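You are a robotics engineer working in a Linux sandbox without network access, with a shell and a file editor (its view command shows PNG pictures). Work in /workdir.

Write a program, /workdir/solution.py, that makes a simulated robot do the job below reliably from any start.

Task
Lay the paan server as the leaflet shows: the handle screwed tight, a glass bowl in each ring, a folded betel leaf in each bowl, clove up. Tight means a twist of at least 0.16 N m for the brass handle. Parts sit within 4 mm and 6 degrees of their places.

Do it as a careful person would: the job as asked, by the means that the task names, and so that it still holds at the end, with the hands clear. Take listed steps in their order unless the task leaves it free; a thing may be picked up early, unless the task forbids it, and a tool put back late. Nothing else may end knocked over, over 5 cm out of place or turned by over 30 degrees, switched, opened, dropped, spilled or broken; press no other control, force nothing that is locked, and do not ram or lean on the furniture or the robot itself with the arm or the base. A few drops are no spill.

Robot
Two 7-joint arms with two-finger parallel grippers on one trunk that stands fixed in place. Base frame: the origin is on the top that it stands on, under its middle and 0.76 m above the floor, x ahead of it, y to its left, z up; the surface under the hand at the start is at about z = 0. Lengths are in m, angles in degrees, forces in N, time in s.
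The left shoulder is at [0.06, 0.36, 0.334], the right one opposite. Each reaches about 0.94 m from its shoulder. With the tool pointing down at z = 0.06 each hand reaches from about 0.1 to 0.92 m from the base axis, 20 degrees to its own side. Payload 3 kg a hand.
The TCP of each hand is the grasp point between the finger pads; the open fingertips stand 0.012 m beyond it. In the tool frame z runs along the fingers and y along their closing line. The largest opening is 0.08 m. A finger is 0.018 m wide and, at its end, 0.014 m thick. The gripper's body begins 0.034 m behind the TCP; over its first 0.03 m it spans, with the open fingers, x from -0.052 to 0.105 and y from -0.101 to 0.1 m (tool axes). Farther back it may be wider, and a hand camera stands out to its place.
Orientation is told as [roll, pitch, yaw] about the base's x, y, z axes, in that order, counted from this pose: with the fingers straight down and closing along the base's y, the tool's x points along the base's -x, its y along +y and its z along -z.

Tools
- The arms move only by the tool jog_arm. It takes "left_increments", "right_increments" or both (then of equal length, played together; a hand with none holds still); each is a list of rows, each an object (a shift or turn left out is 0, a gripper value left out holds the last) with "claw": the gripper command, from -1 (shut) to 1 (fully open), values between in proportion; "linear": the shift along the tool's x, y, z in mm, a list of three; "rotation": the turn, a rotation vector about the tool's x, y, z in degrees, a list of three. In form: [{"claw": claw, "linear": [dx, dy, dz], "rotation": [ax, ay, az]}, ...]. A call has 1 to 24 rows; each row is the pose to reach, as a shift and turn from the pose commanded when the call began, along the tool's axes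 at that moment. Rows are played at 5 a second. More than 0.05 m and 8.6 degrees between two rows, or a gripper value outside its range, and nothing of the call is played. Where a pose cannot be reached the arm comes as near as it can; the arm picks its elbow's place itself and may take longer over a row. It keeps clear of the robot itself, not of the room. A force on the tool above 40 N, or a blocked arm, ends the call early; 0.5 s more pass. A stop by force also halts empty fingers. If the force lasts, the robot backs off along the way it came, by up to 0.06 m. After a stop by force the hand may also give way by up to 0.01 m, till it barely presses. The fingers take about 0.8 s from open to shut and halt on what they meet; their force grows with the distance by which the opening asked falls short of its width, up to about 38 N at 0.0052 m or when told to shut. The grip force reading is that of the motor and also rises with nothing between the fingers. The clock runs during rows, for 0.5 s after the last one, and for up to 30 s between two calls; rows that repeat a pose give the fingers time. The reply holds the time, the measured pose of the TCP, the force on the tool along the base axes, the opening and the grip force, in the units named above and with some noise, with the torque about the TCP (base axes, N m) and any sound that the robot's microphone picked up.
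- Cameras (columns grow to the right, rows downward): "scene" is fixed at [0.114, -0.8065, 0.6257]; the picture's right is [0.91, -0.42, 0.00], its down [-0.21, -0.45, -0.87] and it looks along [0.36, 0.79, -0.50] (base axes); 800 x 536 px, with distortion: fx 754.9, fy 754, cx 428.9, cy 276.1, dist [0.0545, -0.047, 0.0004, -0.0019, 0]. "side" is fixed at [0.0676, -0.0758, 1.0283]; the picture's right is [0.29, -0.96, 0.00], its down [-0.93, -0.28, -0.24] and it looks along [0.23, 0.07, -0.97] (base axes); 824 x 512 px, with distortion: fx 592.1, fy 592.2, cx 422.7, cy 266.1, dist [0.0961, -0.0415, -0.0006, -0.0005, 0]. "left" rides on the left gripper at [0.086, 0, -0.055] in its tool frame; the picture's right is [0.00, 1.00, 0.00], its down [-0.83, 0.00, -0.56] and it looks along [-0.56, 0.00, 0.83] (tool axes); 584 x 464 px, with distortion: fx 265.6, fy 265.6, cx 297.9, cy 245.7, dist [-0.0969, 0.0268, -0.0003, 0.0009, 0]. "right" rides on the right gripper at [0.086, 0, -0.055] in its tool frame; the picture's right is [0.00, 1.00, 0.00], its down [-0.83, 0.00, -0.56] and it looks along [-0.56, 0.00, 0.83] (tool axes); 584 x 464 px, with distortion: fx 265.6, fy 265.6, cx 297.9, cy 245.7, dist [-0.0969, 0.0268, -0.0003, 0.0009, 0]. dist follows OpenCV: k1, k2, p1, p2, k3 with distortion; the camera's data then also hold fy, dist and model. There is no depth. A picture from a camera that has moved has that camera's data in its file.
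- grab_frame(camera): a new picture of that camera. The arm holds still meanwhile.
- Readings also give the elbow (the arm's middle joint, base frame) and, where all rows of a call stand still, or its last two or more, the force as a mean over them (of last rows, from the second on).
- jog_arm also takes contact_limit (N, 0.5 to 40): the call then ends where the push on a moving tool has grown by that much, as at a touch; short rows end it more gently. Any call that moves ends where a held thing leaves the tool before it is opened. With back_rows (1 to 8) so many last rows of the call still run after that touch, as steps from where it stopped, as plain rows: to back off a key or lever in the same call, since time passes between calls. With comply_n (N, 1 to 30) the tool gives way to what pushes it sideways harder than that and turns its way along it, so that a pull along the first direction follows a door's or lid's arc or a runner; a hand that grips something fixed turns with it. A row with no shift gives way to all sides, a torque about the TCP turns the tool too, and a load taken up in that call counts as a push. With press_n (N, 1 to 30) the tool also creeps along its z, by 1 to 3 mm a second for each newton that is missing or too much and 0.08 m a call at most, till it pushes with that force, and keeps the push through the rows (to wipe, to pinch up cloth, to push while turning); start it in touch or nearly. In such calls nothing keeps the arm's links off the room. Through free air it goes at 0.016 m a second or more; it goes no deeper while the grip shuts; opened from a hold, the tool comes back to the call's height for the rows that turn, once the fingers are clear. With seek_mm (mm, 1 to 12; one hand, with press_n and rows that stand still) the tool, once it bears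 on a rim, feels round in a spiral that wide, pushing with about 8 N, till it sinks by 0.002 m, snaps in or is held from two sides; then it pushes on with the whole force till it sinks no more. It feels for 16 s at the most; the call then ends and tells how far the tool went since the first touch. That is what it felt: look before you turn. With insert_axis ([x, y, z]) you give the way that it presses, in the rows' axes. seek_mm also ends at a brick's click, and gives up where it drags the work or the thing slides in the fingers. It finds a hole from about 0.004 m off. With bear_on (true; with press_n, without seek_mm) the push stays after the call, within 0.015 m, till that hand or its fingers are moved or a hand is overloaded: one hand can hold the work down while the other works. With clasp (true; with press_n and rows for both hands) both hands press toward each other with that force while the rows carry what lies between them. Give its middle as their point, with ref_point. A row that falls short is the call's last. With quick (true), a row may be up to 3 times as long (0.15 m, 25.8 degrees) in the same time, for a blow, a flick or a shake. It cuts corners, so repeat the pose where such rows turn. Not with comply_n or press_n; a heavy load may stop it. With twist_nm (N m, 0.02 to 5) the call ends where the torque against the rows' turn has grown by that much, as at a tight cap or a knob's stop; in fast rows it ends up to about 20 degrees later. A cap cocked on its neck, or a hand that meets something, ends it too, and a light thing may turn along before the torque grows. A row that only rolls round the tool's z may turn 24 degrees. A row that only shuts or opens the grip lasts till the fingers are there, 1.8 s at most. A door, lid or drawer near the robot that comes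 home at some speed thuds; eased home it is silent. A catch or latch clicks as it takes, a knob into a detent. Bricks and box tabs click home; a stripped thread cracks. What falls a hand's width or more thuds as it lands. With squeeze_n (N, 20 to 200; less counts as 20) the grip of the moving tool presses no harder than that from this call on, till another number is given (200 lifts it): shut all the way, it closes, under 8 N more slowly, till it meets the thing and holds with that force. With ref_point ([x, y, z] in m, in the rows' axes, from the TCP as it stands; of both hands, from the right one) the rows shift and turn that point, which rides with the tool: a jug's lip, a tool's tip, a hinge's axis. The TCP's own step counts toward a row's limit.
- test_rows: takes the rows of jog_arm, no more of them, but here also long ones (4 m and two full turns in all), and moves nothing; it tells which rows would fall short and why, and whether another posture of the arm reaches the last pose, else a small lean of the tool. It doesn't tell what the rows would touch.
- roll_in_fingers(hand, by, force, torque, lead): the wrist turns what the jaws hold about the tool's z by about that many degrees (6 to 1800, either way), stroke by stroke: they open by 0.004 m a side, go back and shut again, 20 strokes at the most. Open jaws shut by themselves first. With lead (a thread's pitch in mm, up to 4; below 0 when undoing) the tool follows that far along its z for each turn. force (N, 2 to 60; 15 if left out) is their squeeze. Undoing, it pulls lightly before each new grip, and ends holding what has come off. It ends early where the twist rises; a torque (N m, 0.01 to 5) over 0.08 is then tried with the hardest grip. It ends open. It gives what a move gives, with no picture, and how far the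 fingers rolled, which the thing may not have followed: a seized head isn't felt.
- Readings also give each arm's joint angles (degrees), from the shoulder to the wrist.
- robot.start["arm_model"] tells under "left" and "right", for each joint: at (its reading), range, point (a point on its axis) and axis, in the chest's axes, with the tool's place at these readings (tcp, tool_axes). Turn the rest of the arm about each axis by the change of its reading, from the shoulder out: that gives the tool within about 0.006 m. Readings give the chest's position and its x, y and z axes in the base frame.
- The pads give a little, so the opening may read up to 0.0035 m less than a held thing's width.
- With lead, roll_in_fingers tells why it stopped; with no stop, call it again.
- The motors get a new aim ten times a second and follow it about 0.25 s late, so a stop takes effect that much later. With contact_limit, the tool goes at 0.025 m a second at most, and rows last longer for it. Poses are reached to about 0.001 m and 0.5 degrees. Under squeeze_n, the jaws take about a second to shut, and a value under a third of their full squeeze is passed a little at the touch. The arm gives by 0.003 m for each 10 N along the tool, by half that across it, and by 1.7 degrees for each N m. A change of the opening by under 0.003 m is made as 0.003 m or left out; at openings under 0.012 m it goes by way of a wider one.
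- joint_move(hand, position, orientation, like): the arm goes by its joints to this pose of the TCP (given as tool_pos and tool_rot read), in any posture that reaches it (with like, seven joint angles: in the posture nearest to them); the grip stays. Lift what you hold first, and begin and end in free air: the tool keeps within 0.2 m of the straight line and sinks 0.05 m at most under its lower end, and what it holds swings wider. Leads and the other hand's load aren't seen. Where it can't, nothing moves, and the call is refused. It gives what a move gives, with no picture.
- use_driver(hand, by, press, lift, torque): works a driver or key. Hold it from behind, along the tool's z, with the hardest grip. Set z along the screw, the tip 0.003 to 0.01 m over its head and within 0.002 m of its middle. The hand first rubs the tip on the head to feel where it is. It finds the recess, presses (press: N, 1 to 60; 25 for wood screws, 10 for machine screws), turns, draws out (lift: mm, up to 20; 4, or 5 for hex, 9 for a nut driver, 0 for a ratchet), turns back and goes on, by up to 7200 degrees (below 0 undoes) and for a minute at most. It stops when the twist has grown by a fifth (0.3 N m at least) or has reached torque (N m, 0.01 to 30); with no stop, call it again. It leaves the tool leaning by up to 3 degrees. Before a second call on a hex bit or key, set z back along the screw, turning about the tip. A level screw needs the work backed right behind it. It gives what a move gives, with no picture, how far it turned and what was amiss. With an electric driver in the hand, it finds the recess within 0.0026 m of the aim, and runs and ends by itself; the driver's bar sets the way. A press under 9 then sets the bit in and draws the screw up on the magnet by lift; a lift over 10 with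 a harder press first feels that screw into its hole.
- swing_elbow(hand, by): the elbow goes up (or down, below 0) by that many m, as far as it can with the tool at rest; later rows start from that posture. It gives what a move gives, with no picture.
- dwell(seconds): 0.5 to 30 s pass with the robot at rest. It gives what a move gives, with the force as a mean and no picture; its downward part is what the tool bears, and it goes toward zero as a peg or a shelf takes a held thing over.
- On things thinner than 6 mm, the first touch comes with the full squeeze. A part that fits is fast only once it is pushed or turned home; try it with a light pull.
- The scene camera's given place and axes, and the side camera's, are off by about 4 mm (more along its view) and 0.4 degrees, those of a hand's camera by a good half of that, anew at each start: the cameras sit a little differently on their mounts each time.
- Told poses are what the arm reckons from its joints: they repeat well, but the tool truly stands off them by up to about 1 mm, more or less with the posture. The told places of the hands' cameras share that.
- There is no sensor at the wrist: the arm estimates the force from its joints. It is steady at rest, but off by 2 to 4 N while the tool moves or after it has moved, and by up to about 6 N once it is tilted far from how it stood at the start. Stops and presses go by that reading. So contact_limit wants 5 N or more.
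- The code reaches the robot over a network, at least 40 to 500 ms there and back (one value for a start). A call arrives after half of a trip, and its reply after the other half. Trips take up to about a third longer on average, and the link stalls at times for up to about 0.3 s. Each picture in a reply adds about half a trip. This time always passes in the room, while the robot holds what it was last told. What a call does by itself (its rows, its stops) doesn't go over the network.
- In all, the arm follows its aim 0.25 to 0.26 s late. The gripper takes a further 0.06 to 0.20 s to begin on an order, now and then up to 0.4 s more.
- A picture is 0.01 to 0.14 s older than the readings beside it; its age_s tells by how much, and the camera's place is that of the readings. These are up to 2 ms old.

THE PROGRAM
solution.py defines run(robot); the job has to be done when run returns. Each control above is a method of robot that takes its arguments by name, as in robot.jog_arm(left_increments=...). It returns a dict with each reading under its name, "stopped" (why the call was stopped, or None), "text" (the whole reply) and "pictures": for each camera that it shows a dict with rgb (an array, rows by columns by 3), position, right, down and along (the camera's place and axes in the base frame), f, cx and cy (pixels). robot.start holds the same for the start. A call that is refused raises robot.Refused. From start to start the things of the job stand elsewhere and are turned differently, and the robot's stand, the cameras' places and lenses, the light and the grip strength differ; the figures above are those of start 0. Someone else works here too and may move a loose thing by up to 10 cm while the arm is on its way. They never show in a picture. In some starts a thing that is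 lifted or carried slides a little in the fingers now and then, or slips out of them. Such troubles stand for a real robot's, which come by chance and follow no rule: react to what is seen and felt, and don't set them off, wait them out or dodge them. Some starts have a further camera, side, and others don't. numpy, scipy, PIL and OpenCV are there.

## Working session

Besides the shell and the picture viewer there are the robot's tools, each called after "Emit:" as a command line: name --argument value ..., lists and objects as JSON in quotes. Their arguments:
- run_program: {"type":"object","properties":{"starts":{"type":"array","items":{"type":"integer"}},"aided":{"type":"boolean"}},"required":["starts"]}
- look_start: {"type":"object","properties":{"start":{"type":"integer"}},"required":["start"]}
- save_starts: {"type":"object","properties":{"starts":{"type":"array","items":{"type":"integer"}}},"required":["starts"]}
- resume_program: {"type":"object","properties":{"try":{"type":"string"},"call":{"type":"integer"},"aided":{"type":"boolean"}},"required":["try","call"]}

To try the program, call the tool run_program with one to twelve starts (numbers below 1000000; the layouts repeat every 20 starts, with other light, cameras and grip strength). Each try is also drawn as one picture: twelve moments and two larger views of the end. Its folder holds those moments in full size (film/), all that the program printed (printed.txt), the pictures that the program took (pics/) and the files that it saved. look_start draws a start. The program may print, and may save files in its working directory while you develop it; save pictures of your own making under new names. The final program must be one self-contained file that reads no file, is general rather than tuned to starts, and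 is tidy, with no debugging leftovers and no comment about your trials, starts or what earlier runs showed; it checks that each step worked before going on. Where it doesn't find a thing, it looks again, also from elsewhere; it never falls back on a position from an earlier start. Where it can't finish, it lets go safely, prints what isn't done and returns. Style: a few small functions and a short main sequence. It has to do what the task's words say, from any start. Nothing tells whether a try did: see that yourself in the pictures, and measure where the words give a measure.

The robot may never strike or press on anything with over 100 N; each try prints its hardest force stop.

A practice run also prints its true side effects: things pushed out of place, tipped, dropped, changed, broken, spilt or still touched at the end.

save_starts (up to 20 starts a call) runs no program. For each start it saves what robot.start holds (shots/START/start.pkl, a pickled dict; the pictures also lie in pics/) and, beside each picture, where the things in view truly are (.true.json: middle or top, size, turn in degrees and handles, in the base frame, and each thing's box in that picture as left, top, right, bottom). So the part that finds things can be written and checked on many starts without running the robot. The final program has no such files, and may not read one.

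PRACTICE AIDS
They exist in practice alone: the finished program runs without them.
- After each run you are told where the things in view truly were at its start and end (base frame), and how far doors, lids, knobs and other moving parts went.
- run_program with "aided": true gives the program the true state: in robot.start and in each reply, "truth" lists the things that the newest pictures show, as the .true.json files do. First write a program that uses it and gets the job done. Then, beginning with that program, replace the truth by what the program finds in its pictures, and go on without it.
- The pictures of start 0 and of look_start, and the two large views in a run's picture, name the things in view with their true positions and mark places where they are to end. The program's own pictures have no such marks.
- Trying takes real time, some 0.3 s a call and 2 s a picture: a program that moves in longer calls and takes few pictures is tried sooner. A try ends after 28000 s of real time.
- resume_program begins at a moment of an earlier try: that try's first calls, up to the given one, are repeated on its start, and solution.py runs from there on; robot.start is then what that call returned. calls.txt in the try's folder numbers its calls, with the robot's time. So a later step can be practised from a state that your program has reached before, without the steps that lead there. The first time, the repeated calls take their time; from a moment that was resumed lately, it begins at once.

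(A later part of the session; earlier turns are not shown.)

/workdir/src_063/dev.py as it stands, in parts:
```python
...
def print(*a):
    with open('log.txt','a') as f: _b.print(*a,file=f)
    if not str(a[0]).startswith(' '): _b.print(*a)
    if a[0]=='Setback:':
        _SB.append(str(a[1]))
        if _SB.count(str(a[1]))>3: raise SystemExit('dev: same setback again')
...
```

Emit:
run_program --starts '[160,161,162,163,164,165,166,167,168,169,170,171]'

```text
start 160: the program ran to its end; ended at 508 s after 258 calls; force stops 0; side effects: none; picture: runs/063_start160/film.png
truly, at the start (base frame, m): paan server middle [0.305, 0.005, 0.016], turned -90.0 degrees; glass serving bowl middle [0.237, 0.2, 0.035], turned -90.0 degrees; folded betel leaf middle [0.273, -0.147, 0.02], turned 110.0 degrees; glass serving bowl middle [0.355, 0.2, 0.035], turned -50.0 degrees; folded betel leaf middle [0.344, -0.209, 0.02], turned 120.0 degrees; glass serving bowl middle [0.473, 0.2, 0.035], turned -10.0 degrees; folded betel leaf middle [0.456, -0.121, 0.015], turned 156.0 degrees; brass handle middle [0.47, -0.188, 0.071], turned -90.0 degrees; lid middle [0.6, -0.43, 0.093], turned -102.0 degrees; honey jar middle [0.6, -0.43, 0.048], turned -102.0 degrees; lid middle [0.56, -0.6, 0.059], turned -12.0 degrees; steel cup of cardamom pods middle [0.415, -0.385, 0.02], turned -90.0 degrees; leaflet middle [0.649, -0.016, 0.133], turned -88.0 degrees; steel cup of rock sugar middle [0.47, -0.305, 0.02], turned -90.0 degrees; food box middle [0.56, -0.6, 0.03], turned -12.0 degrees; steel cup of fennel seeds middle [0.38, -0.3, 0.02], turned -90.0 degrees
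truly, at the end (base frame, m): paan server middle [0.305, 0.005, 0.016], turned -90.0 degrees; glass serving bowl middle [0.272, -0.048, 0.043], turned -135.0 degrees; folded betel leaf middle [0.27, 0.062, 0.033], turned 150.0 degrees; glass serving bowl middle [0.368, 0.004, 0.043], turned -64.0 degrees; folded betel leaf middle [0.365, 0.006, 0.033], turned 151.0 degrees; glass serving bowl middle [0.274, 0.059, 0.043], turned 3.0 degrees; folded betel leaf middle [0.268, -0.048, 0.033], turned 151.0 degrees; brass handle middle [0.305, 0.005, 0.082], turned -55.0 degrees; side plate middle [0.31, -0.585, 0.01], turned -90.0 degrees; napkin middle [0.31, 0.635, 0.002], its own corners [[0.233, 0.703, 0.001], [0.232, 0.697, 0.002], [0.237, 0.698, 0.003], [0.239, 0.7, 0.004]], 27% lying open; lid middle [0.56, -0.6, 0.059], turned -12.0 degrees; fresh betel leaf middle [0.399, 0.444, 0.005], its own corners [[0.341, 0.461, 0.004], [0.356, 0.402, 0.006], [0.412, 0.412, 0.005], [0.395, 0.479, 0.004]], 100% lying open; food box middle [0.56, -0.6, 0.03], turned -12.0 degrees; water jug middle [0.64, 0.61, 0.105], turned -125.0 degrees; steel thali middle [0.37, 0.41, 0.012], turned -90.0 degrees; lid middle [0.6, -0.43, 0.093], turned -102.0 degrees
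The server is laid.

start 161: the program ran to its end; ended at 690 s after 374 calls; force stops 1, the hardest at 40 N; side effects: none; picture: runs/063_start161/film.png
truly, at the start (base frame, m): paan server middle [0.255, 0.005, 0.016], turned -90.0 degrees; glass serving bowl middle [0.187, 0.2, 0.035], turned -90.0 degrees; folded betel leaf middle [0.13, -0.153, 0.015], turned 174.0 degrees; glass serving bowl middle [0.305, 0.2, 0.035], turned -50.0 degrees; folded betel leaf middle [0.269, -0.183, 0.02], turned -18.0 degrees; glass serving bowl middle [0.423, 0.2, 0.035], turned -10.0 degrees; folded betel leaf middle [0.344, -0.192, 0.02], turned 29.0 degrees; brass handle middle [0.42, -0.188, 0.071], turned -90.0 degrees; leaflet middle [0.593, -0.03, 0.133], turned -90.0 degrees; lid middle [0.55, -0.43, 0.093], turned -102.0 degrees; lid middle [0.51, -0.6, 0.059], turned -12.0 degrees; honey jar middle [0.55, -0.43, 0.048], turned -102.0 degrees; steel cup of cardamom pods middle [0.365, -0.385, 0.02], turned -90.0 degrees; steel cup of rock sugar middle [0.42, -0.305, 0.02], turned -90.0 degrees; side plate middle [0.26, -0.585, 0.01], turned -90.0 degrees; steel cup of fennel seeds middle [0.33, -0.3, 0.02], turned -90.0 degrees
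truly, at the end (base frame, m): paan server middle [0.255, 0.005, 0.016], turned -90.0 degrees; glass serving bowl middle [0.225, -0.05, 0.043], turned -165.0 degrees; folded betel leaf middle [0.225, 0.057, 0.033], turned -91.0 degrees; glass serving bowl middle [0.319, 0.007, 0.043], turned -64.0 degrees; folded betel leaf middle [0.324, 0.007, 0.033], turned 29.0 degrees; glass serving bowl middle [0.225, 0.06, 0.043], turned -68.0 degrees; folded betel leaf middle [0.227, -0.049, 0.033], turned 29.0 degrees; brass handle middle [0.255, 0.005, 0.082], turned -49.0 degrees; lid middle [0.51, -0.6, 0.059], turned -12.0 degrees; side plate middle [0.26, -0.585, 0.01], turned -90.0 degrees; napkin middle [0.26, 0.635, 0.002], its own corners [[0.183, 0.703, 0.001], [0.182, 0.697, 0.002], [0.187, 0.698, 0.003], [0.189, 0.7, 0.004]], 27% lying open; water jug middle [0.59, 0.61, 0.105], turned -125.0 degrees; food box middle [0.51, -0.6, 0.03], turned -12.0 degrees; lid middle [0.55, -0.43, 0.093], turned -102.0 degrees; fresh betel leaf middle [0.349, 0.444, 0.005], its own corners [[0.291, 0.461, 0.004], [0.306, 0.402, 0.006], [0.362, 0.412, 0.005], [0.345, 0.479, 0.004]], 100% lying open; steel thali middle [0.32, 0.41, 0.012], turned -90.0 degrees
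The server is laid.

start 162: the program ran to its end; ended at 703 s after 397 calls; force stops 0; side effects: none; picture: runs/063_start162/film.png
truly, at the start (base frame, m): paan server middle [0.255, 0.005, 0.016], turned -90.0 degrees; glass serving bowl middle [0.187, 0.2, 0.035], turned -90.0 degrees; folded betel leaf middle [0.179, -0.161, 0.02], turned 101.0 degrees; glass serving bowl middle [0.305, 0.2, 0.035], turned -50.0 degrees; folded betel leaf middle [0.335, -0.215, 0.02], turned 84.0 degrees; glass serving bowl middle [0.423, 0.2, 0.035], turned -10.0 degrees; folded betel leaf middle [0.359, -0.153, 0.02], turned -4.0 degrees; brass handle middle [0.42, -0.188, 0.071], turned -90.0 degrees; leaflet middle [0.595, -0.021, 0.133], turned -91.0 degrees; lid middle [0.55, -0.43, 0.093], turned -102.0 degrees; steel cup of cardamom pods middle [0.365, -0.385, 0.02], turned -90.0 degrees; steel cup of fennel seeds middle [0.33, -0.3, 0.02], turned -90.0 degrees; steel cup of rock sugar middle [0.42, -0.305, 0.02], turned -90.0 degrees; honey jar middle [0.55, -0.43, 0.048], turned -102.0 degrees; lid middle [0.51, -0.6, 0.059], turned -12.0 degrees; glass bowl middle [0.604, 0.259, 0.027], turned 0.0 degrees
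truly, at the end (base frame, m): paan server middle [0.255, 0.005, 0.016], turned -90.0 degrees; glass serving bowl middle [0.223, -0.049, 0.043], turned -166.0 degrees; folded betel leaf middle [0.22, 0.063, 0.033], turned 149.0 degrees; glass serving bowl middle [0.318, 0.006, 0.043], turned -65.0 degrees; folded betel leaf middle [0.316, 0.007, 0.033], turned 150.0 degrees; glass serving bowl middle [0.225, 0.06, 0.043], turned -72.0 degrees; folded betel leaf middle [0.228, -0.049, 0.033], turned 30.0 degrees; brass handle middle [0.255, 0.005, 0.082], turned -49.0 degrees; lid middle [0.51, -0.6, 0.059], turned -12.0 degrees; side plate middle [0.26, -0.585, 0.01], turned -90.0 degrees; napkin middle [0.26, 0.635, 0.002], its own corners [[0.183, 0.703, 0.001], [0.182, 0.697, 0.002], [0.187, 0.698, 0.003], [0.189, 0.7, 0.004]], 27% lying open; water jug middle [0.59, 0.61, 0.105], turned -125.0 degrees; food box middle [0.51, -0.6, 0.03], turned -12.0 degrees; lid middle [0.55, -0.43, 0.093], turned -102.0 degrees; fresh betel leaf middle [0.349, 0.444, 0.005], its own corners [[0.291, 0.461, 0.004], [0.306, 0.402, 0.006], [0.362, 0.412, 0.005], [0.345, 0.479, 0.004]], 100% lying open; steel thali middle [0.32, 0.41, 0.012], turned -90.0 degrees
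Setback: the leaf is not where it was expected
The server is laid.

start 163: the program ran to its end; ended at 721 s after 346 calls; force stops 0; side effects: none; picture: runs/063_start163/film.png
truly, at the start (base frame, m): paan server middle [0.305, 0.105, 0.016], turned -90.0 degrees; glass serving bowl middle [0.237, 0.3, 0.035], turned -90.0 degrees; folded betel leaf middle [0.214, -0.122, 0.02], turned 50.0 degrees; glass serving bowl middle [0.355, 0.3, 0.035], turned -50.0 degrees; folded betel leaf middle [0.322, -0.044, 0.02], turned 79.0 degrees; glass serving bowl middle [0.473, 0.3, 0.035], turned -10.0 degrees; folded betel leaf middle [0.507, -0.023, 0.016], turned -8.0 degrees; brass handle middle [0.47, -0.088, 0.071], turned -90.0 degrees; lid middle [0.6, -0.33, 0.093], turned -102.0 degrees; glass bowl middle [0.64, 0.348, 0.027], turned 20.0 degrees; folded betel leaf piece middle [0.635, 0.347, 0.011], its own corners [[0.633, 0.332, 0.011], [0.632, 0.333, 0.014], [0.643, 0.362, 0.017], [0.646, 0.363, 0.016]], 52% lying open; rolled betel leaf piece middle [0.628, 0.363, 0.011], its own corners [[0.619, 0.351, 0.007], [0.617, 0.353, 0.009], [0.632, 0.378, 0.017], [0.636, 0.377, 0.013]], 38% lying open; pale betel leaf piece middle [0.653, 0.34, 0.005], its own corners [[0.648, 0.335, 0.005], [0.647, 0.337, 0.005], [0.657, 0.347, 0.005], [0.66, 0.346, 0.006]], 100% lying open; dark betel leaf piece middle [0.642, 0.35, 0.006], its own corners [[0.64, 0.33, 0.006], [0.625, 0.337, 0.006], [0.64, 0.367, 0.006], [0.661, 0.353, 0.007]], 100% lying open; pointed betel leaf piece middle [0.643, 0.364, 0.009], its own corners [[0.639, 0.343, 0.005], [0.621, 0.353, 0.006], [0.66, 0.374, 0.018], [0.661, 0.373, 0.017]], 100% lying open; leaflet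 middle [0.648, 0.041, 0.133], turned -92.0 degrees
truly, at the end (base frame, m): paan server middle [0.305, 0.105, 0.016], turned -90.0 degrees; glass serving bowl middle [0.272, 0.049, 0.043], turned -165.0 degrees; folded betel leaf middle [0.277, 0.163, 0.033], turned 34.0 degrees; glass serving bowl middle [0.367, 0.105, 0.043], turned -65.0 degrees; folded betel leaf middle [0.37, 0.107, 0.033], turned 30.0 degrees; glass serving bowl middle [0.273, 0.157, 0.043], turned 0.0 degrees; folded betel leaf middle [0.275, 0.052, 0.033], turned 29.0 degrees; brass handle middle [0.305, 0.105, 0.082], turned -60.0 degrees; fresh betel leaf middle [0.399, 0.544, 0.005], its own corners [[0.341, 0.561, 0.004], [0.356, 0.502, 0.006], [0.412, 0.512, 0.005], [0.395, 0.579, 0.004]], 100% lying open; steel thali middle [0.37, 0.51, 0.012], turned -90.0 degrees; side plate middle [0.31, -0.485, 0.01], turned -90.0 degrees; napkin middle [0.31, 0.735, 0.002], its own corners [[0.233, 0.803, 0.001], [0.232, 0.797, 0.002], [0.237, 0.798, 0.003], [0.239, 0.8, 0.004]], 27% lying open; fresh betel leaf middle [0.321, 0.505, 0.005], its own corners [[0.297, 0.448, 0.004], [0.355, 0.454, 0.005], [0.324, 0.57, 0.004], [0.321, 0.57, 0.004]], 100% lying open; fresh betel leaf middle [0.397, 0.466, 0.005], its own corners [[0.359, 0.505, 0.005], [0.345, 0.456, 0.006], [0.402, 0.44, 0.005], [0.416, 0.487, 0.004]], 100% lying open; lid middle [0.56, -0.5, 0.059], turned -12.0 degrees; food box middle [0.56, -0.5, 0.03], turned -12.0 degrees
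Setback: the bowl does not go down into its place
The server is laid.

start 164: the program ran to its end; ended at 664 s after 309 calls; force stops 0; side effects: none; picture: runs/063_start164/film.png
truly, at the start (base frame, m): paan server middle [0.255, 0.055, 0.016], turned -90.0 degrees; glass serving bowl middle [0.187, 0.25, 0.035], turned -90.0 degrees; folded betel leaf middle [0.161, -0.114, 0.02], turned 122.0 degrees; glass serving bowl middle [0.305, 0.25, 0.035], turned -50.0 degrees; folded betel leaf middle [0.254, -0.109, 0.02], turned -151.0 degrees; glass serving bowl middle [0.423, 0.25, 0.035], turned -10.0 degrees; folded betel leaf middle [0.357, -0.151, 0.02], turned -176.0 degrees; brass handle middle [0.417, -0.132, 0.071], turned -89.0 degrees; lid middle [0.55, -0.38, 0.093], turned -102.0 degrees; honey jar middle [0.55, -0.38, 0.048], turned -102.0 degrees; steel cup of rock sugar middle [0.42, -0.255, 0.02], turned -90.0 degrees; steel cup of cardamom pods middle [0.365, -0.335, 0.02], turned -90.0 degrees; steel cup of fennel seeds middle [0.33, -0.25, 0.02], turned -90.0 degrees; leaflet middle [0.6, 0.012, 0.133], turned -90.0 degrees; glass bowl middle [0.593, 0.29, 0.027], turned -4.0 degrees; lid middle [0.51, -0.55, 0.059], turned -12.0 degrees
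truly, at the end (base frame, m): paan server middle [0.255, 0.055, 0.016], turned -90.0 degrees; glass serving bowl middle [0.225, -0.001, 0.043], turned -93.0 degrees; folded betel leaf middle [0.219, 0.113, 0.033], turned 150.0 degrees; glass serving bowl middle [0.316, 0.053, 0.043], turned -64.0 degrees; folded betel leaf middle [0.317, 0.049, 0.034], turned -90.0 degrees; glass serving bowl middle [0.223, 0.109, 0.043], turned 3.0 degrees; folded betel leaf middle [0.22, 0.003, 0.033], turned 150.0 degrees; brass handle middle [0.255, 0.055, 0.082], turned -58.0 degrees; lid middle [0.51, -0.55, 0.059], turned -12.0 degrees; side plate middle [0.26, -0.535, 0.01], turned -90.0 degrees; napkin middle [0.26, 0.685, 0.002], its own corners [[0.183, 0.753, 0.001], [0.182, 0.747, 0.002], [0.187, 0.748, 0.003], [0.189, 0.75, 0.004]], 27% lying open; water jug middle [0.59, 0.66, 0.105], turned -125.0 degrees; fresh betel leaf middle [0.349, 0.494, 0.005], its own corners [[0.291, 0.511, 0.004], [0.306, 0.452, 0.006], [0.362, 0.462, 0.005], [0.345, 0.529, 0.004]], 100% lying open; food box middle [0.51, -0.55, 0.03], turned -12.0 degrees; steel thali middle [0.32, 0.46, 0.012], turned -90.0 degrees; fresh betel leaf middle [0.271, 0.455, 0.005], its own corners [[0.247, 0.398, 0.004], [0.305, 0.404, 0.005], [0.274, 0.52, 0.004], [0.271, 0.52, 0.004]], 100% lying open
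The server is laid.

start 165: the program ran to its end; ended at 524 s after 264 calls; force stops 0; side effects: none; picture: runs/063_start165/film.png
truly, at the start (base frame, m): paan server middle [0.305, 0.155, 0.016], turned -90.0 degrees; glass serving bowl middle [0.237, 0.35, 0.035], turned -90.0 degrees; folded betel leaf middle [0.268, -0.064, 0.02], turned -45.0 degrees; glass serving bowl middle [0.355, 0.35, 0.035], turned -50.0 degrees; folded betel leaf middle [0.465, 0.027, 0.017], turned -108.0 degrees; glass serving bowl middle [0.473, 0.35, 0.035], turned -10.0 degrees; folded betel leaf middle [0.393, -0.052, 0.02], turned 150.0 degrees; brass handle middle [0.47, -0.038, 0.071], turned -90.0 degrees; lid middle [0.6, -0.28, 0.093], turned -102.0 degrees; honey jar middle [0.6, -0.28, 0.048], turned -102.0 degrees; steel cup of rock sugar middle [0.47, -0.155, 0.02], turned -90.0 degrees; leaflet middle [0.645, 0.136, 0.133], turned -89.0 degrees; glass bowl middle [0.688, 0.412, 0.027], turned 0.0 degrees; steel cup of cardamom pods middle [0.415, -0.235, 0.02], turned -90.0 degrees; folded betel leaf piece middle [0.683, 0.412, 0.011], its own corners [[0.676, 0.399, 0.011], [0.676, 0.4, 0.014], [0.696, 0.424, 0.017], [0.699, 0.424, 0.016]], 51% lying open; steel tumbler middle [0.615, 0.515, 0.049], turned -90.0 degrees
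truly, at the end (base frame, m): paan server middle [0.305, 0.155, 0.016], turned -90.0 degrees; glass serving bowl middle [0.271, 0.1, 0.043], turned 180.0 degrees; folded betel leaf middle [0.276, 0.211, 0.033], turned 30.0 degrees; glass serving bowl middle [0.369, 0.155, 0.043], turned -51.0 degrees; folded betel leaf middle [0.272, 0.095, 0.033], turned -91.0 degrees; glass serving bowl middle [0.273, 0.21, 0.043], turned 126.0 degrees; folded betel leaf middle [0.363, 0.156, 0.033], turned 150.0 degrees; brass handle middle [0.305, 0.155, 0.082], turned -60.0 degrees; fresh betel leaf middle [0.399, 0.594, 0.005], its own corners [[0.341, 0.611, 0.004], [0.356, 0.552, 0.006], [0.412, 0.562, 0.005], [0.395, 0.629, 0.004]], 100% lying open; steel thali middle [0.37, 0.56, 0.012], turned -90.0 degrees; fresh betel leaf middle [0.321, 0.555, 0.005], its own corners [[0.297, 0.498, 0.004], [0.355, 0.504, 0.005], [0.324, 0.62, 0.004], [0.321, 0.62, 0.004]], 100% lying open; fresh betel leaf middle [0.397, 0.516, 0.005], its own corners [[0.359, 0.555, 0.005], [0.345, 0.506, 0.006], [0.402, 0.49, 0.005], [0.416, 0.537, 0.004]], 100% lying open; napkin middle [0.31, 0.785, 0.002], its own corners [[0.233, 0.853, 0.001], [0.232, 0.847, 0.002], [0.237, 0.848, 0.003], [0.239, 0.85, 0.004]], 27% lying open; side plate middle [0.31, -0.435, 0.01], turned -90.0 degrees; lid middle [0.56, -0.45, 0.059], turned -12.0 degrees; steel tumbler middle [0.615, 0.515, 0.049], turned -90.0 degrees
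The server is laid.

start 166: the program ran to its end; ended at 561 s after 310 calls; force stops 0; side effects: none; picture: runs/063_start166/film.png
truly, at the start (base frame, m): paan server middle [0.295, 0.004, 0.016], turned -89.0 degrees; glass serving bowl middle [0.187, 0.2, 0.035], turned -90.0 degrees; folded betel leaf middle [0.152, -0.255, 0.015], turned -40.0 degrees; glass serving bowl middle [0.305, 0.2, 0.035], turned -50.0 degrees; folded betel leaf middle [0.27, -0.198, 0.02], turned 86.0 degrees; glass serving bowl middle [0.423, 0.2, 0.035], turned -10.0 degrees; folded betel leaf middle [0.351, -0.215, 0.02], turned -28.0 degrees; brass handle middle [0.42, -0.188, 0.071], turned -90.0 degrees; leaflet middle [0.593, -0.03, 0.133], turned -90.0 degrees; lid middle [0.55, -0.43, 0.093], turned -102.0 degrees; lid middle [0.51, -0.6, 0.059], turned -12.0 degrees; honey jar middle [0.55, -0.43, 0.048], turned -102.0 degrees; food box middle [0.51, -0.6, 0.03], turned -12.0 degrees; steel cup of cardamom pods middle [0.365, -0.385, 0.02], turned -90.0 degrees; steel cup of rock sugar middle [0.42, -0.305, 0.02], turned -90.0 degrees; leaf board middle [0.305, -0.188, 0.01], turned -90.0 degrees
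truly, at the end (base frame, m): paan server middle [0.295, 0.004, 0.016], turned -89.0 degrees; glass serving bowl middle [0.264, -0.05, 0.043], turned -150.0 degrees; folded betel leaf middle [0.36, 0.001, 0.034], turned -88.0 degrees; glass serving bowl middle [0.36, 0.006, 0.043], turned -65.0 degrees; folded betel leaf middle [0.259, 0.06, 0.033], turned 151.0 degrees; glass serving bowl middle [0.262, 0.058, 0.043], turned -9.0 degrees; folded betel leaf middle [0.263, -0.055, 0.033], turned -88.0 degrees; brass handle middle [0.295, 0.004, 0.082], turned -59.0 degrees; lid middle [0.51, -0.6, 0.059], turned -12.0 degrees; side plate middle [0.26, -0.585, 0.01], turned -90.0 degrees; napkin middle [0.26, 0.635, 0.002], its own corners [[0.183, 0.703, 0.001], [0.182, 0.697, 0.002], [0.187, 0.698, 0.003], [0.189, 0.7, 0.004]], 27% lying open; water jug middle [0.59, 0.61, 0.105], turned -125.0 degrees; food box middle [0.51, -0.6, 0.03], turned -12.0 degrees; lid middle [0.55, -0.43, 0.093], turned -102.0 degrees; fresh betel leaf middle [0.349, 0.444, 0.005], its own corners [[0.291, 0.461, 0.004], [0.306, 0.402, 0.006], [0.362, 0.412, 0.005], [0.345, 0.479, 0.004]], 100% lying open; steel thali middle [0.32, 0.41, 0.012], turned -90.0 degrees
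The server is laid.

start 167: the program ran to its end; ended at 588 s after 308 calls; force stops 0; side effects: none; picture: runs/063_start167/film.png
truly, at the start (base frame, m): paan server middle [0.305, 0.055, 0.016], turned -90.0 degrees; glass serving bowl middle [0.199, 0.244, 0.035], turned -87.0 degrees; folded betel leaf middle [0.242, -0.148, 0.02], turned -65.0 degrees; glass serving bowl middle [0.316, 0.25, 0.035], turned -47.0 degrees; folded betel leaf middle [0.319, -0.133, 0.02], turned -18.0 degrees; glass serving bowl middle [0.434, 0.256, 0.035], turned -7.0 degrees; folded betel leaf middle [0.459, -0.077, 0.018], turned -38.0 degrees; brass handle middle [0.47, -0.138, 0.071], turned -90.0 degrees; lid middle [0.6, -0.38, 0.093], turned -102.0 degrees; steel cup of cardamom pods middle [0.415, -0.335, 0.02], turned -90.0 degrees; steel cup of rock sugar middle [0.47, -0.255, 0.02], turned -90.0 degrees; steel cup of fennel seeds middle [0.38, -0.25, 0.02], turned -90.0 degrees; leaflet middle [0.638, -0.015, 0.133], turned -91.0 degrees; honey jar middle [0.6, -0.38, 0.048], turned -102.0 degrees; leaf board middle [0.355, -0.138, 0.01], turned -90.0 degrees; lid middle [0.56, -0.55, 0.059], turned -12.0 degrees
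truly, at the end (base frame, m): paan server middle [0.305, 0.055, 0.016], turned -90.0 degrees; glass serving bowl middle [0.275, 0.001, 0.043], turned -103.0 degrees; folded betel leaf middle [0.275, 0.112, 0.033], turned 29.0 degrees; glass serving bowl middle [0.366, 0.055, 0.043], turned -60.0 degrees; folded betel leaf middle [0.369, 0.057, 0.033], turned 29.0 degrees; glass serving bowl middle [0.273, 0.108, 0.043], turned 8.0 degrees; folded betel leaf middle [0.276, 0.004, 0.033], turned 28.0 degrees; brass handle middle [0.305, 0.055, 0.082], turned -53.0 degrees; side plate middle [0.31, -0.535, 0.01], turned -90.0 degrees; napkin middle [0.31, 0.685, 0.002], its own corners [[0.233, 0.753, 0.001], [0.232, 0.747, 0.002], [0.237, 0.748, 0.003], [0.239, 0.75, 0.004]], 27% lying open; lid middle [0.56, -0.55, 0.059], turned -12.0 degrees; fresh betel leaf middle [0.399, 0.494, 0.005], its own corners [[0.341, 0.511, 0.004], [0.356, 0.452, 0.006], [0.412, 0.462, 0.005], [0.395, 0.529, 0.004]], 100% lying open; steel thali middle [0.37, 0.46, 0.012], turned -90.0 degrees; fresh betel leaf middle [0.321, 0.455, 0.005], its own corners [[0.297, 0.398, 0.004], [0.355, 0.404, 0.005], [0.324, 0.52, 0.004], [0.321, 0.52, 0.004]], 100% lying open; food box middle [0.56, -0.55, 0.03], turned -12.0 degrees; fresh betel leaf middle [0.397, 0.416, 0.005], its own corners [[0.359, 0.455, 0.005], [0.345, 0.406, 0.006], [0.402, 0.39, 0.005], [0.416, 0.437, 0.004]], 100% lying open
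Setback: the fingers met something beside the leaf
The server is laid.

start 168: the program ran to its end; ended at 578 s after 283 calls; force stops 0; side effects: none; picture: runs/063_start168/film.png
truly, at the start (base frame, m): paan server middle [0.305, -0.045, 0.016], turned -90.0 degrees; glass serving bowl middle [0.237, 0.15, 0.035], turned -90.0 degrees; folded betel leaf middle [0.25, -0.269, 0.02], turned -75.0 degrees; glass serving bowl middle [0.355, 0.149, 0.035], turned -50.0 degrees; folded betel leaf middle [0.269, -0.201, 0.02], turned 153.0 degrees; glass serving bowl middle [0.473, 0.148, 0.035], turned -10.0 degrees; folded betel leaf middle [0.403, -0.27, 0.02], turned -7.0 degrees; brass handle middle [0.47, -0.238, 0.071], turned -90.0 degrees; leaflet middle [0.643, -0.08, 0.133], turned -90.0 degrees; lid middle [0.6, -0.48, 0.093], turned -102.0 degrees; glass bowl middle [0.647, 0.205, 0.027], turned 1.0 degrees; steel cup of cardamom pods middle [0.415, -0.435, 0.02], turned -90.0 degrees; folded betel leaf piece middle [0.643, 0.205, 0.011], its own corners [[0.636, 0.192, 0.011], [0.635, 0.193, 0.014], [0.655, 0.218, 0.017], [0.658, 0.217, 0.016]], 51% lying open; dark betel leaf piece middle [0.65, 0.206, 0.006], its own corners [[0.641, 0.188, 0.006], [0.63, 0.2, 0.006], [0.654, 0.223, 0.006], [0.669, 0.203, 0.007]], 100% lying open; pointed betel leaf piece middle [0.656, 0.219, 0.009], its own corners [[0.645, 0.2, 0.005], [0.631, 0.215, 0.006], [0.675, 0.223, 0.018], [0.675, 0.222, 0.017]], 100% lying open; rolled betel leaf piece middle [0.641, 0.223, 0.011], its own corners [[0.629, 0.215, 0.007], [0.627, 0.217, 0.009], [0.65, 0.236, 0.017], [0.653, 0.233, 0.013]], 38% lying open
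truly, at the end (base frame, m): paan server middle [0.305, -0.045, 0.016], turned -90.0 degrees; glass serving bowl middle [0.272, -0.1, 0.043], turned 150.0 degrees; folded betel leaf middle [0.272, 0.004, 0.033], turned -91.0 degrees; glass serving bowl middle [0.368, -0.046, 0.043], turned -66.0 degrees; folded betel leaf middle [0.371, -0.045, 0.033], turned 30.0 degrees; glass serving bowl middle [0.272, 0.009, 0.043], turned -40.0 degrees; folded betel leaf middle [0.276, -0.097, 0.033], turned 29.0 degrees; brass handle middle [0.305, -0.045, 0.082], turned -51.0 degrees; side plate middle [0.31, -0.635, 0.01], turned -90.0 degrees; napkin middle [0.31, 0.585, 0.002], its own corners [[0.233, 0.653, 0.001], [0.232, 0.647, 0.002], [0.237, 0.648, 0.003], [0.239, 0.65, 0.004]], 27% lying open; lid middle [0.56, -0.65, 0.059], turned -12.0 degrees; lid middle [0.6, -0.48, 0.093], turned -102.0 degrees; steel cup of cardamom pods middle [0.415, -0.435, 0.02], turned -90.0 degrees; food box middle [0.56, -0.65, 0.03], turned -12.0 degrees; water jug middle [0.64, 0.56, 0.105], turned -125.0 degrees; fresh betel leaf middle [0.399, 0.394, 0.005], its own corners [[0.341, 0.411, 0.004], [0.356, 0.352, 0.006], [0.412, 0.362, 0.005], [0.395, 0.429, 0.004]], 100% lying open
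The server is laid.

start 169: the program ran to its end; ended at 505 s after 260 calls; force stops 0; side effects: none; picture: runs/063_start169/film.png
truly, at the start (base frame, m): paan server middle [0.305, 0.055, 0.016], turned -90.0 degrees; glass serving bowl middle [0.237, 0.25, 0.035], turned -90.0 degrees; folded betel leaf middle [0.242, -0.148, 0.02], turned -65.0 degrees; glass serving bowl middle [0.355, 0.25, 0.035], turned -50.0 degrees; folded betel leaf middle [0.319, -0.133, 0.02], turned -18.0 degrees; glass serving bowl middle [0.473, 0.25, 0.035], turned -10.0 degrees; folded betel leaf middle [0.411, -0.147, 0.02], turned 147.0 degrees; brass handle middle [0.47, -0.138, 0.071], turned -90.0 degrees; lid middle [0.6, -0.38, 0.093], turned -102.0 degrees; leaflet middle [0.643, 0.02, 0.133], turned -90.0 degrees; steel cup of rock sugar middle [0.47, -0.255, 0.02], turned -90.0 degrees; steel cup of fennel seeds middle [0.38, -0.25, 0.02], turned -90.0 degrees; steel cup of cardamom pods middle [0.415, -0.335, 0.02], turned -90.0 degrees; honey jar middle [0.6, -0.38, 0.048], turned -102.0 degrees; leaf board middle [0.355, -0.138, 0.01], turned -90.0 degrees; glass bowl middle [0.693, 0.3, 0.027], turned -6.0 degrees
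truly, at the end (base frame, m): paan server middle [0.305, 0.055, 0.016], turned -90.0 degrees; glass serving bowl middle [0.271, -0.001, 0.043], turned -136.0 degrees; folded betel leaf middle [0.275, 0.111, 0.033], turned 30.0 degrees; glass serving bowl middle [0.368, 0.055, 0.043], turned -63.0 degrees; folded betel leaf middle [0.371, 0.057, 0.033], turned 30.0 degrees; glass serving bowl middle [0.272, 0.108, 0.043], turned 4.0 degrees; folded betel leaf middle [0.269, 0.003, 0.033], turned 150.0 degrees; brass handle middle [0.305, 0.055, 0.082], turned -60.0 degrees; side plate middle [0.31, -0.535, 0.01], turned -90.0 degrees; napkin middle [0.31, 0.685, 0.002], its own corners [[0.233, 0.753, 0.001], [0.232, 0.747, 0.002], [0.237, 0.748, 0.003], [0.239, 0.75, 0.004]], 27% lying open; lid middle [0.56, -0.55, 0.059], turned -12.0 degrees; fresh betel leaf middle [0.399, 0.494, 0.005], its own corners [[0.341, 0.511, 0.004], [0.356, 0.452, 0.006], [0.412, 0.462, 0.005], [0.395, 0.529, 0.004]], 100% lying open; steel thali middle [0.37, 0.46, 0.012], turned -90.0 degrees; fresh betel leaf middle [0.321, 0.455, 0.005], its own corners [[0.297, 0.398, 0.004], [0.355, 0.404, 0.005], [0.325, 0.52, 0.004], [0.321, 0.52, 0.004]], 100% lying open; food box middle [0.56, -0.55, 0.03], turned -12.0 degrees; fresh betel leaf middle [0.397, 0.416, 0.005], its own corners [[0.359, 0.455, 0.005], [0.345, 0.406, 0.006], [0.402, 0.39, 0.005], [0.416, 0.437, 0.004]], 100% lying open
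The server is laid.

start 170: the program ran to its end; ended at 563 s after 265 calls; force stops 0; side effects: none; picture: runs/063_start170/film.png
truly, at the start (base frame, m): paan server middle [0.305, 0.155, 0.016], turned -90.0 degrees; glass serving bowl middle [0.237, 0.35, 0.035], turned -90.0 degrees; folded betel leaf middle [0.199, -0.08, 0.02], turned -104.0 degrees; glass serving bowl middle [0.355, 0.35, 0.035], turned -50.0 degrees; folded betel leaf middle [0.309, -0.015, 0.02], turned 87.0 degrees; glass serving bowl middle [0.473, 0.35, 0.035], turned -10.0 degrees; folded betel leaf middle [0.182, -0.004, 0.015], turned -132.0 degrees; brass handle middle [0.472, -0.035, 0.071], turned -91.0 degrees; glass bowl middle [0.664, 0.402, 0.027], turned -1.0 degrees; folded betel leaf piece middle [0.659, 0.403, 0.011], its own corners [[0.652, 0.39, 0.011], [0.651, 0.391, 0.014], [0.672, 0.414, 0.017], [0.675, 0.414, 0.016]], 53% lying open; rolled betel leaf piece middle [0.658, 0.421, 0.011], its own corners [[0.646, 0.413, 0.007], [0.644, 0.414, 0.009], [0.668, 0.433, 0.017], [0.671, 0.43, 0.013]], 37% lying open; pale betel leaf piece middle [0.672, 0.391, 0.005], its own corners [[0.666, 0.386, 0.005], [0.665, 0.389, 0.005], [0.676, 0.398, 0.005], [0.679, 0.396, 0.006]], 100% lying open; dark betel leaf piece middle [0.667, 0.403, 0.006], its own corners [[0.657, 0.386, 0.006], [0.646, 0.397, 0.006], [0.671, 0.42, 0.006], [0.685, 0.399, 0.007]], 100% lying open; pointed betel leaf piece middle [0.673, 0.416, 0.009], its own corners [[0.661, 0.397, 0.005], [0.648, 0.413, 0.006], [0.692, 0.419, 0.018], [0.693, 0.418, 0.017]], 100% lying open; steel tumbler middle [0.615, 0.515, 0.049], turned -90.0 degrees; lid middle [0.6, -0.28, 0.093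], turned -102.0 degrees
truly, at the end (base frame, m): paan server middle [0.305, 0.155, 0.016], turned -90.0 degrees; glass serving bowl middle [0.273, 0.099, 0.043], turned 179.0 degrees; folded betel leaf middle [0.368, 0.148, 0.033], turned -90.0 degrees; glass serving bowl middle [0.368, 0.153, 0.043], turned -51.0 degrees; folded betel leaf middle [0.268, 0.1, 0.033], turned 150.0 degrees; glass serving bowl middle [0.274, 0.208, 0.043], turned 126.0 degrees; folded betel leaf middle [0.276, 0.209, 0.033], turned 29.0 degrees; brass handle middle [0.305, 0.155, 0.082], turned -60.0 degrees; fresh betel leaf middle [0.399, 0.594, 0.005], its own corners [[0.341, 0.611, 0.004], [0.356, 0.552, 0.006], [0.412, 0.562, 0.005], [0.395, 0.629, 0.004]], 100% lying open; steel thali middle [0.37, 0.56, 0.012], turned -90.0 degrees; fresh betel leaf middle [0.321, 0.555, 0.005], its own corners [[0.297, 0.498, 0.004], [0.355, 0.504, 0.005], [0.324, 0.62, 0.004], [0.321, 0.62, 0.004]], 100% lying open; fresh betel leaf middle [0.397, 0.516, 0.005], its own corners [[0.359, 0.555, 0.005], [0.345, 0.506, 0.006], [0.402, 0.49, 0.005], [0.416, 0.537, 0.004]], 100% lying open; napkin middle [0.31, 0.785, 0.002], its own corners [[0.233, 0.853, 0.001], [0.232, 0.847, 0.002], [0.237, 0.848, 0.003], [0.239, 0.85, 0.004]], 27% lying open; side plate middle [0.31, -0.435, 0.01], turned -90.0 degrees; lid middle [0.56, -0.45, 0.059], turned -12.0 degrees; steel tumbler middle [0.615, 0.515, 0.049], turned -90.0 degrees
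The server is laid.

start 171: the program ran to its end; ended at 570 s after 308 calls; force stops 0; side effects: none; picture: runs/063_start171/film.png
truly, at the start (base frame, m): paan server middle [0.305, 0.155, 0.016], turned -90.0 degrees; glass serving bowl middle [0.237, 0.35, 0.035], turned -90.0 degrees; folded betel leaf middle [0.258, -0.072, 0.02], turned 39.0 degrees; glass serving bowl middle [0.355, 0.35, 0.035], turned -50.0 degrees; folded betel leaf middle [0.321, -0.002, 0.02], turned 97.0 degrees; glass serving bowl middle [0.473, 0.35, 0.035], turned -10.0 degrees; folded betel leaf middle [0.37, -0.07, 0.02], turned 18.0 degrees; brass handle middle [0.47, -0.038, 0.071], turned -90.0 degrees; lid middle [0.6, -0.28, 0.093], turned -102.0 degrees; honey jar middle [0.6, -0.28, 0.048], turned -102.0 degrees; steel cup of rock sugar middle [0.47, -0.155, 0.02], turned -90.0 degrees; leaflet middle [0.648, 0.115, 0.133], turned -91.0 degrees; steel cup of cardamom pods middle [0.415, -0.235, 0.02], turned -90.0 degrees; glass bowl middle [0.644, 0.399, 0.027], turned 4.0 degrees; steel cup of fennel seeds middle [0.38, -0.15, 0.02], turned -90.0 degrees; folded betel leaf piece middle [0.639, 0.398, 0.011], its own corners [[0.633, 0.385, 0.011], [0.632, 0.386, 0.014], [0.651, 0.411, 0.017], [0.654, 0.411, 0.016]], 52% lying open
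truly, at the end (base frame, m): paan server middle [0.305, 0.155, 0.016], turned -90.0 degrees; glass serving bowl middle [0.272, 0.099, 0.043], turned 175.0 degrees; folded betel leaf middle [0.277, 0.21, 0.033], turned 30.0 degrees; glass serving bowl middle [0.367, 0.154, 0.043], turned -49.0 degrees; folded betel leaf middle [0.364, 0.157, 0.033], turned 151.0 degrees; glass serving bowl middle [0.273, 0.207, 0.043], turned -27.0 degrees; folded betel leaf middle [0.277, 0.102, 0.033], turned 30.0 degrees; brass handle middle [0.305, 0.155, 0.082], turned -59.0 degrees; fresh betel leaf middle [0.399, 0.594, 0.005], its own corners [[0.341, 0.611, 0.004], [0.356, 0.552, 0.006], [0.412, 0.562, 0.005], [0.395, 0.629, 0.004]], 100% lying open; steel thali middle [0.37, 0.56, 0.012], turned -90.0 degrees; fresh betel leaf middle [0.321, 0.555, 0.005], its own corners [[0.297, 0.498, 0.004], [0.355, 0.504, 0.005], [0.324, 0.62, 0.004], [0.321, 0.62, 0.004]], 100% lying open; fresh betel leaf middle [0.397, 0.516, 0.005], its own corners [[0.359, 0.555, 0.005], [0.345, 0.506, 0.006], [0.402, 0.49, 0.005], [0.416, 0.537, 0.004]], 100% lying open; napkin middle [0.31, 0.785, 0.002], its own corners [[0.233, 0.853, 0.001], [0.232, 0.847, 0.002], [0.237, 0.848, 0.003], [0.239, 0.85, 0.004]], 27% lying open; side plate middle [0.31, -0.435, 0.01], turned -90.0 degrees; lid middle [0.56, -0.45, 0.059], turned -12.0 degrees; steel tumbler middle [0.615, 0.515, 0.049], turned -90.0 degrees
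Setback: the right hand did not get there (stopped in row 5 (right hand): the held thing left the tool; the commanded pose is now the measured one)
Setback: the handle is not in the fingers
The server is laid.
```

```bash
cd /workdir && cat > t40.py <<'E'
import numpy as np
D={
160:((305,5,-90),[(272,-48),(368,4),(274,59)],[(270,62,150),(365,6,151),(268,-48,151)]),
161:((255,5,-90),[(225,-50),(319,7),(225,60)],[(225,57,-91),(324,7,29),(227,-49,29)]),
162:((255,5,-90),[(223,-49),(318,6),(225,60)],[(220,63,149),(316,7,150),(228,-49,30)]),
163:((305,105,-90),[(272,49),(367,105),(273,157)],[(277,163,34),(370,107,30),(275,52,29)]),
164:((255,55,-90),[(225,-1),(316,53),(223,109)],[(219,113,150),(317,49,-90),(220,3,150)]),
165:((305,155,-90),[(271,100),(369,155),(273,210)],[(276,211,30),(272,95,-91),(363,156,150)]),
166:((295,4,-89),[(264,-50),(360,6),(262,58)],[(360,1,-88),(259,60,151),(263,-55,-88)]),
167:((305,55,-90),[(275,1),(366,55),(273,108)],[(275,112,29),(369,57,29),(276,4,28)]),
168:((305,-45,-90),[(272,-100),(368,-46),(272,9)],[(272,4,-91),(371,-45,30),(276,-97,29)]),
169:((305,55,-90),[(271,-1),(368,55),(272,108)],[(275,111,30),(371,57,30),(269,3,150)]),
170:((305,155,-90),[(273,99),(368,153),(274,208)],[(368,148,-90),(268,100,150),(276,209,29)]),
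171:((305,155,-90),[(272,99),(367,154),(273,207)],[(277,210,30),(364,157,151),(277,102,30)])}
u=lambda a:np.array([np.cos(np.radians(a)),np.sin(np.radians(a))])
for k,(s,B,L) in D.items():
    R=[np.array(s[:2])+63*u(s[2]+90+a) for a in(0,120,240)]
    d=lambda p:min(np.linalg.norm(p-r) for r in R)
    print(k,'bowls',[round(float(d(np.array(b))),1) for b in B],'leaves',[round(float(d(np.array(l[:2])-4*u(l[2]))),1) for l in L],'yaw',[(l[2]-s[2]-120+60)%120-60 for l in L])
E
python3 t40.py; awk '{printf "%s:%s:%s ", $1,int($2),substr($4,1,1)}' runs/063_start161/calls.txt; echo; ls runs/063_start161/pics | grep png | tr '\n' ' '; grep -il "force" runs/063_start161/*.txt
```

```text
160 bowls [2.2, 1.0, 0.8] leaves [0.4, 1.1, 2.0] yaw [0, 1, 1]
161 bowls [1.6, 2.2, 1.6] leaves [2.1, 2.5, 1.4] yaw [-1, -1, -1]
162 bowls [0.8, 1.0, 1.6] leaves [1.4, 1.5, 1.8] yaw [-1, 0, 0]
163 bowls [2.1, 1.0, 2.6] leaves [1.2, 1.5, 2.0] yaw [4, 0, -1]
164 bowls [2.1, 2.8, 0.8] leaves [1.8, 2.2, 0.6] yaw [0, 0, 0]
165 bowls [2.5, 1.0, 0.7] leaves [1.1, 2.0, 1.8] yaw [0, -1, 0]
166 bowls [1.2, 2.2, 0.6] leaves [1.9, 0.1, 1.6] yaw [1, 0, 1]
167 bowls [1.6, 2.0, 1.6] leaves [2.1, 2.5, 2.0] yaw [-1, -1, -2]
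168 bowls [1.6, 1.0, 1.6] leaves [2.1, 2.1, 1.2] yaw [-1, 0, -1]
169 bowls [2.9, 0.0, 2.2] leaves [2.0, 0.5, 1.2] yaw [0, 0, 0]
170 bowls [1.5, 2.0, 1.6] leaves [3.0, 3.2, 2.7] yaw [0, 0, -1]
171 bowls [2.1, 1.4, 2.6] leaves [1.6, 0.5, 0.4] yaw [0, 1, 0]
1:0:t 2:1:j 3:1:t 4:2:j 5:2:t 6:4:j 7:5:j 8:5:t 9:8:j 10:8:g 11:8:t 12:11:j 13:11:g 14:12:t 15:15:j 16:15:g 17:15:t 18:18:j 19:18:g 20:18:t 21:21:j 22:21:g 23:22:t 24:27:j 25:28:j 26:30:j 27:30:t 28:34:j 29:35:j 30:35:g 31:35:t 32:37:j 33:37:g 34:38:t 35:41:j 36:41:g 37:41:t 38:44:j 39:44:g 40:44:t 41:47:j 42:47:g 43:61:t 44:62:t 45:65:j 46:66:j 47:66:g 48:67:j 49:70:j 50:71:j 51:72:d 52:74:j 53:74:g 54:74:t 55:78:j 56:79:j 57:79:g 58:80:t 59:80:j 60:83:j 61:85:j 62:85:t 63:86:j 64:86:g 65:90:j 66:154:r 67:200:r 68:213:r 69:215:j 70:215:g 71:219:t 72:219:t 73:221:j 74:225:j 75:225:g 76:227:j 77:229:j 78:230:j 79:231:d 80:233:j 81:233:g 82:234:t 83:238:j 84:239:j 85:239:g 86:240:t 87:241:j 88:244:j 89:245:j 90:246:j 91:247:g 92:249:t 93:249:t 94:255:j 95:259:j 96:259:g 97:260:j 98:263:j 99:264:j 100:265:d 101:267:j 102:267:g 103:267:t 104:270:j 105:271:j 106:271:g 107:272:t 108:273:j 109:276:j 110:277:j 111:279:j 112:279:g 113:281:t 114:281:t 115:284:j 116:288:j 117:288:g 118:290:j 119:292:j 120:293:j 121:294:d 122:296:j 123:296:g 124:297:t 125:301:j 126:302:j 127:302:g 128:303:t 129:304:j 130:306:j 131:307:j 132:309:j 133:309:g 134:310:t 135:315:j 136:316:j 137:317:g 138:317:t 139:321:j 140:321:g 141:322:t 142:327:j 143:328:j 144:330:j 145:330:t 146:335:j 147:337:j 148:339:j 149:339:g 150:339:t 151:343:j 152:345:j 153:345:g 154:348:t 155:349:t 156:350:j 157:355:j 158:355:g 159:356:j 160:359:j 161:360:j 162:361:d 163:362:j 164:364:j 165:365:d 166:366:j 167:368:j 168:369:d 169:370:j 170:372:j 171:373:d 172:374:j 173:376:j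 174:377:d 175:379:j 176:380:j 177:381:d 178:383:j 179:384:j 180:385:d 181:386:j 182:387:j 183:389:d 184:390:j 185:391:j 186:393:d 187:394:j 188:394:g 189:395:t 190:400:j 191:401:j 192:402:j 193:402:g 194:402:t 195:403:j 196:407:j 197:408:j 198:410:j 199:410:t 200:413:j 201:415:j 202:415:g 203:416:t 204:420:j 205:421:j 206:422:g 207:426:t 208:426:t 209:428:j 210:433:j 211:433:g 212:434:j 213:436:j 214:437:j 215:439:d 216:440:j 217:441:j 218:443:d 219:444:j 220:446:j 221:447:d 222:448:j 223:449:g 224:449:t 225:452:j 226:453:j 227:453:g 228:454:t 229:457:j 230:458:j 231:460:j 232:460:t 233:463:j 234:464:j 235:466:j 236:466:g 237:466:t 238:470:j 239:472:j 240:472:g 241:477:t 242:477:t 243:480:j 244:484:j 245:485:g 246:486:j 247:488:j 248:489:j 249:491:d 250:492:j 251:492:g 252:493:t 253:497:j 254:498:j 255:498:g 256:498:t 257:499:j 258:503:j 259:504:j 260:505:j 261:505:t 262:509:j 263:511:j 264:511:g 265:511:t 266:515:j 267:517:j 268:517:g 269:517:t 270:522:j 271:523:j 272:528:j 273:528:t 274:534:j 275:535:j 276:536:g 277:536:t 278:540:j 279:541:j 280:541:g 281:547:t 282:547:t 283:550:j 284:554:j 285:554:g 286:556:j 287:558:j 288:564:j 289:565:d 290:566:j 291:568:j 292:569:d 293:570:j 294:572:j 295:573:d 296:574:j 297:576:j 298:577:d 299:578:j 300:580:j 301:581:d 302:582:j 303:583:j 304:585:d 305:586:j 306:587:j 307:589:d 308:590:j 309:591:j 310:593:d 311:593:j 312:594:g 313:594:t 314:595:j 315:595:g 316:595:t 317:596:j 318:597:j 319:598:j 320:600:j 321:600:t 322:604:j 323:605:j 324:605:g 325:605:t 326:609:j 327:610:j 328:611:g 329:611:t 330:615:j 331:616:j 332:616:g 333:616:t 334:620:j 335:621:j 336:621:g 337:628:t 338:634:j 339:635:j 340:641:j 341:641:t 342:642:t 343:647:j 344:648:j 345:653:j 346:653:g 347:654:j 348:657:j 349:658:j 350:659:d 351:660:j 352:662:j 353:663:d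 354:664:j 355:664:g 356:664:t 357:665:j 358:665:g 359:665:t 360:666:j 361:667:j 362:668:j 363:670:j 364:670:t 365:676:j 366:677:j 367:678:j 368:678:g 369:678:t 370:682:j 371:684:j 372:684:g 373:684:t 374:690:j 
000_left.png 000_right.png 000_scene.png 000_side.png 011_left.png 015_left.png 018_left.png 022_left.png 025_left.png 035_right.png 038_right.png 042_right.png 045_right.png 049_right.png 055_right.png 063_right.png 068_right.png 076_right.png 085_right.png 091_right.png 097_right.png 102_right.png 108_right.png 114_right.png 120_right.png 125_right.png 131_right.png 137_right.png 143_right.png 147_right.png 154_right.png 158_right.png 162_right.png 172_left.png 176_left.png 181_left.png 213_left.png 219_left.png 228_left.png 233_left.png 238_left.png 251_left.png 255_left.png 264_left.png 269_left.png 274_left.png 280_left.png 285_left.png 294_left.png 298_left.png 307_right.png 311_right.png 316_right.png 345_right.png 348_right.png 357_right.png 361_right.png 365_right.png 370_right.png 381_left.png 390_left.png 393_left.png 403_left.png 407_left.png 
```

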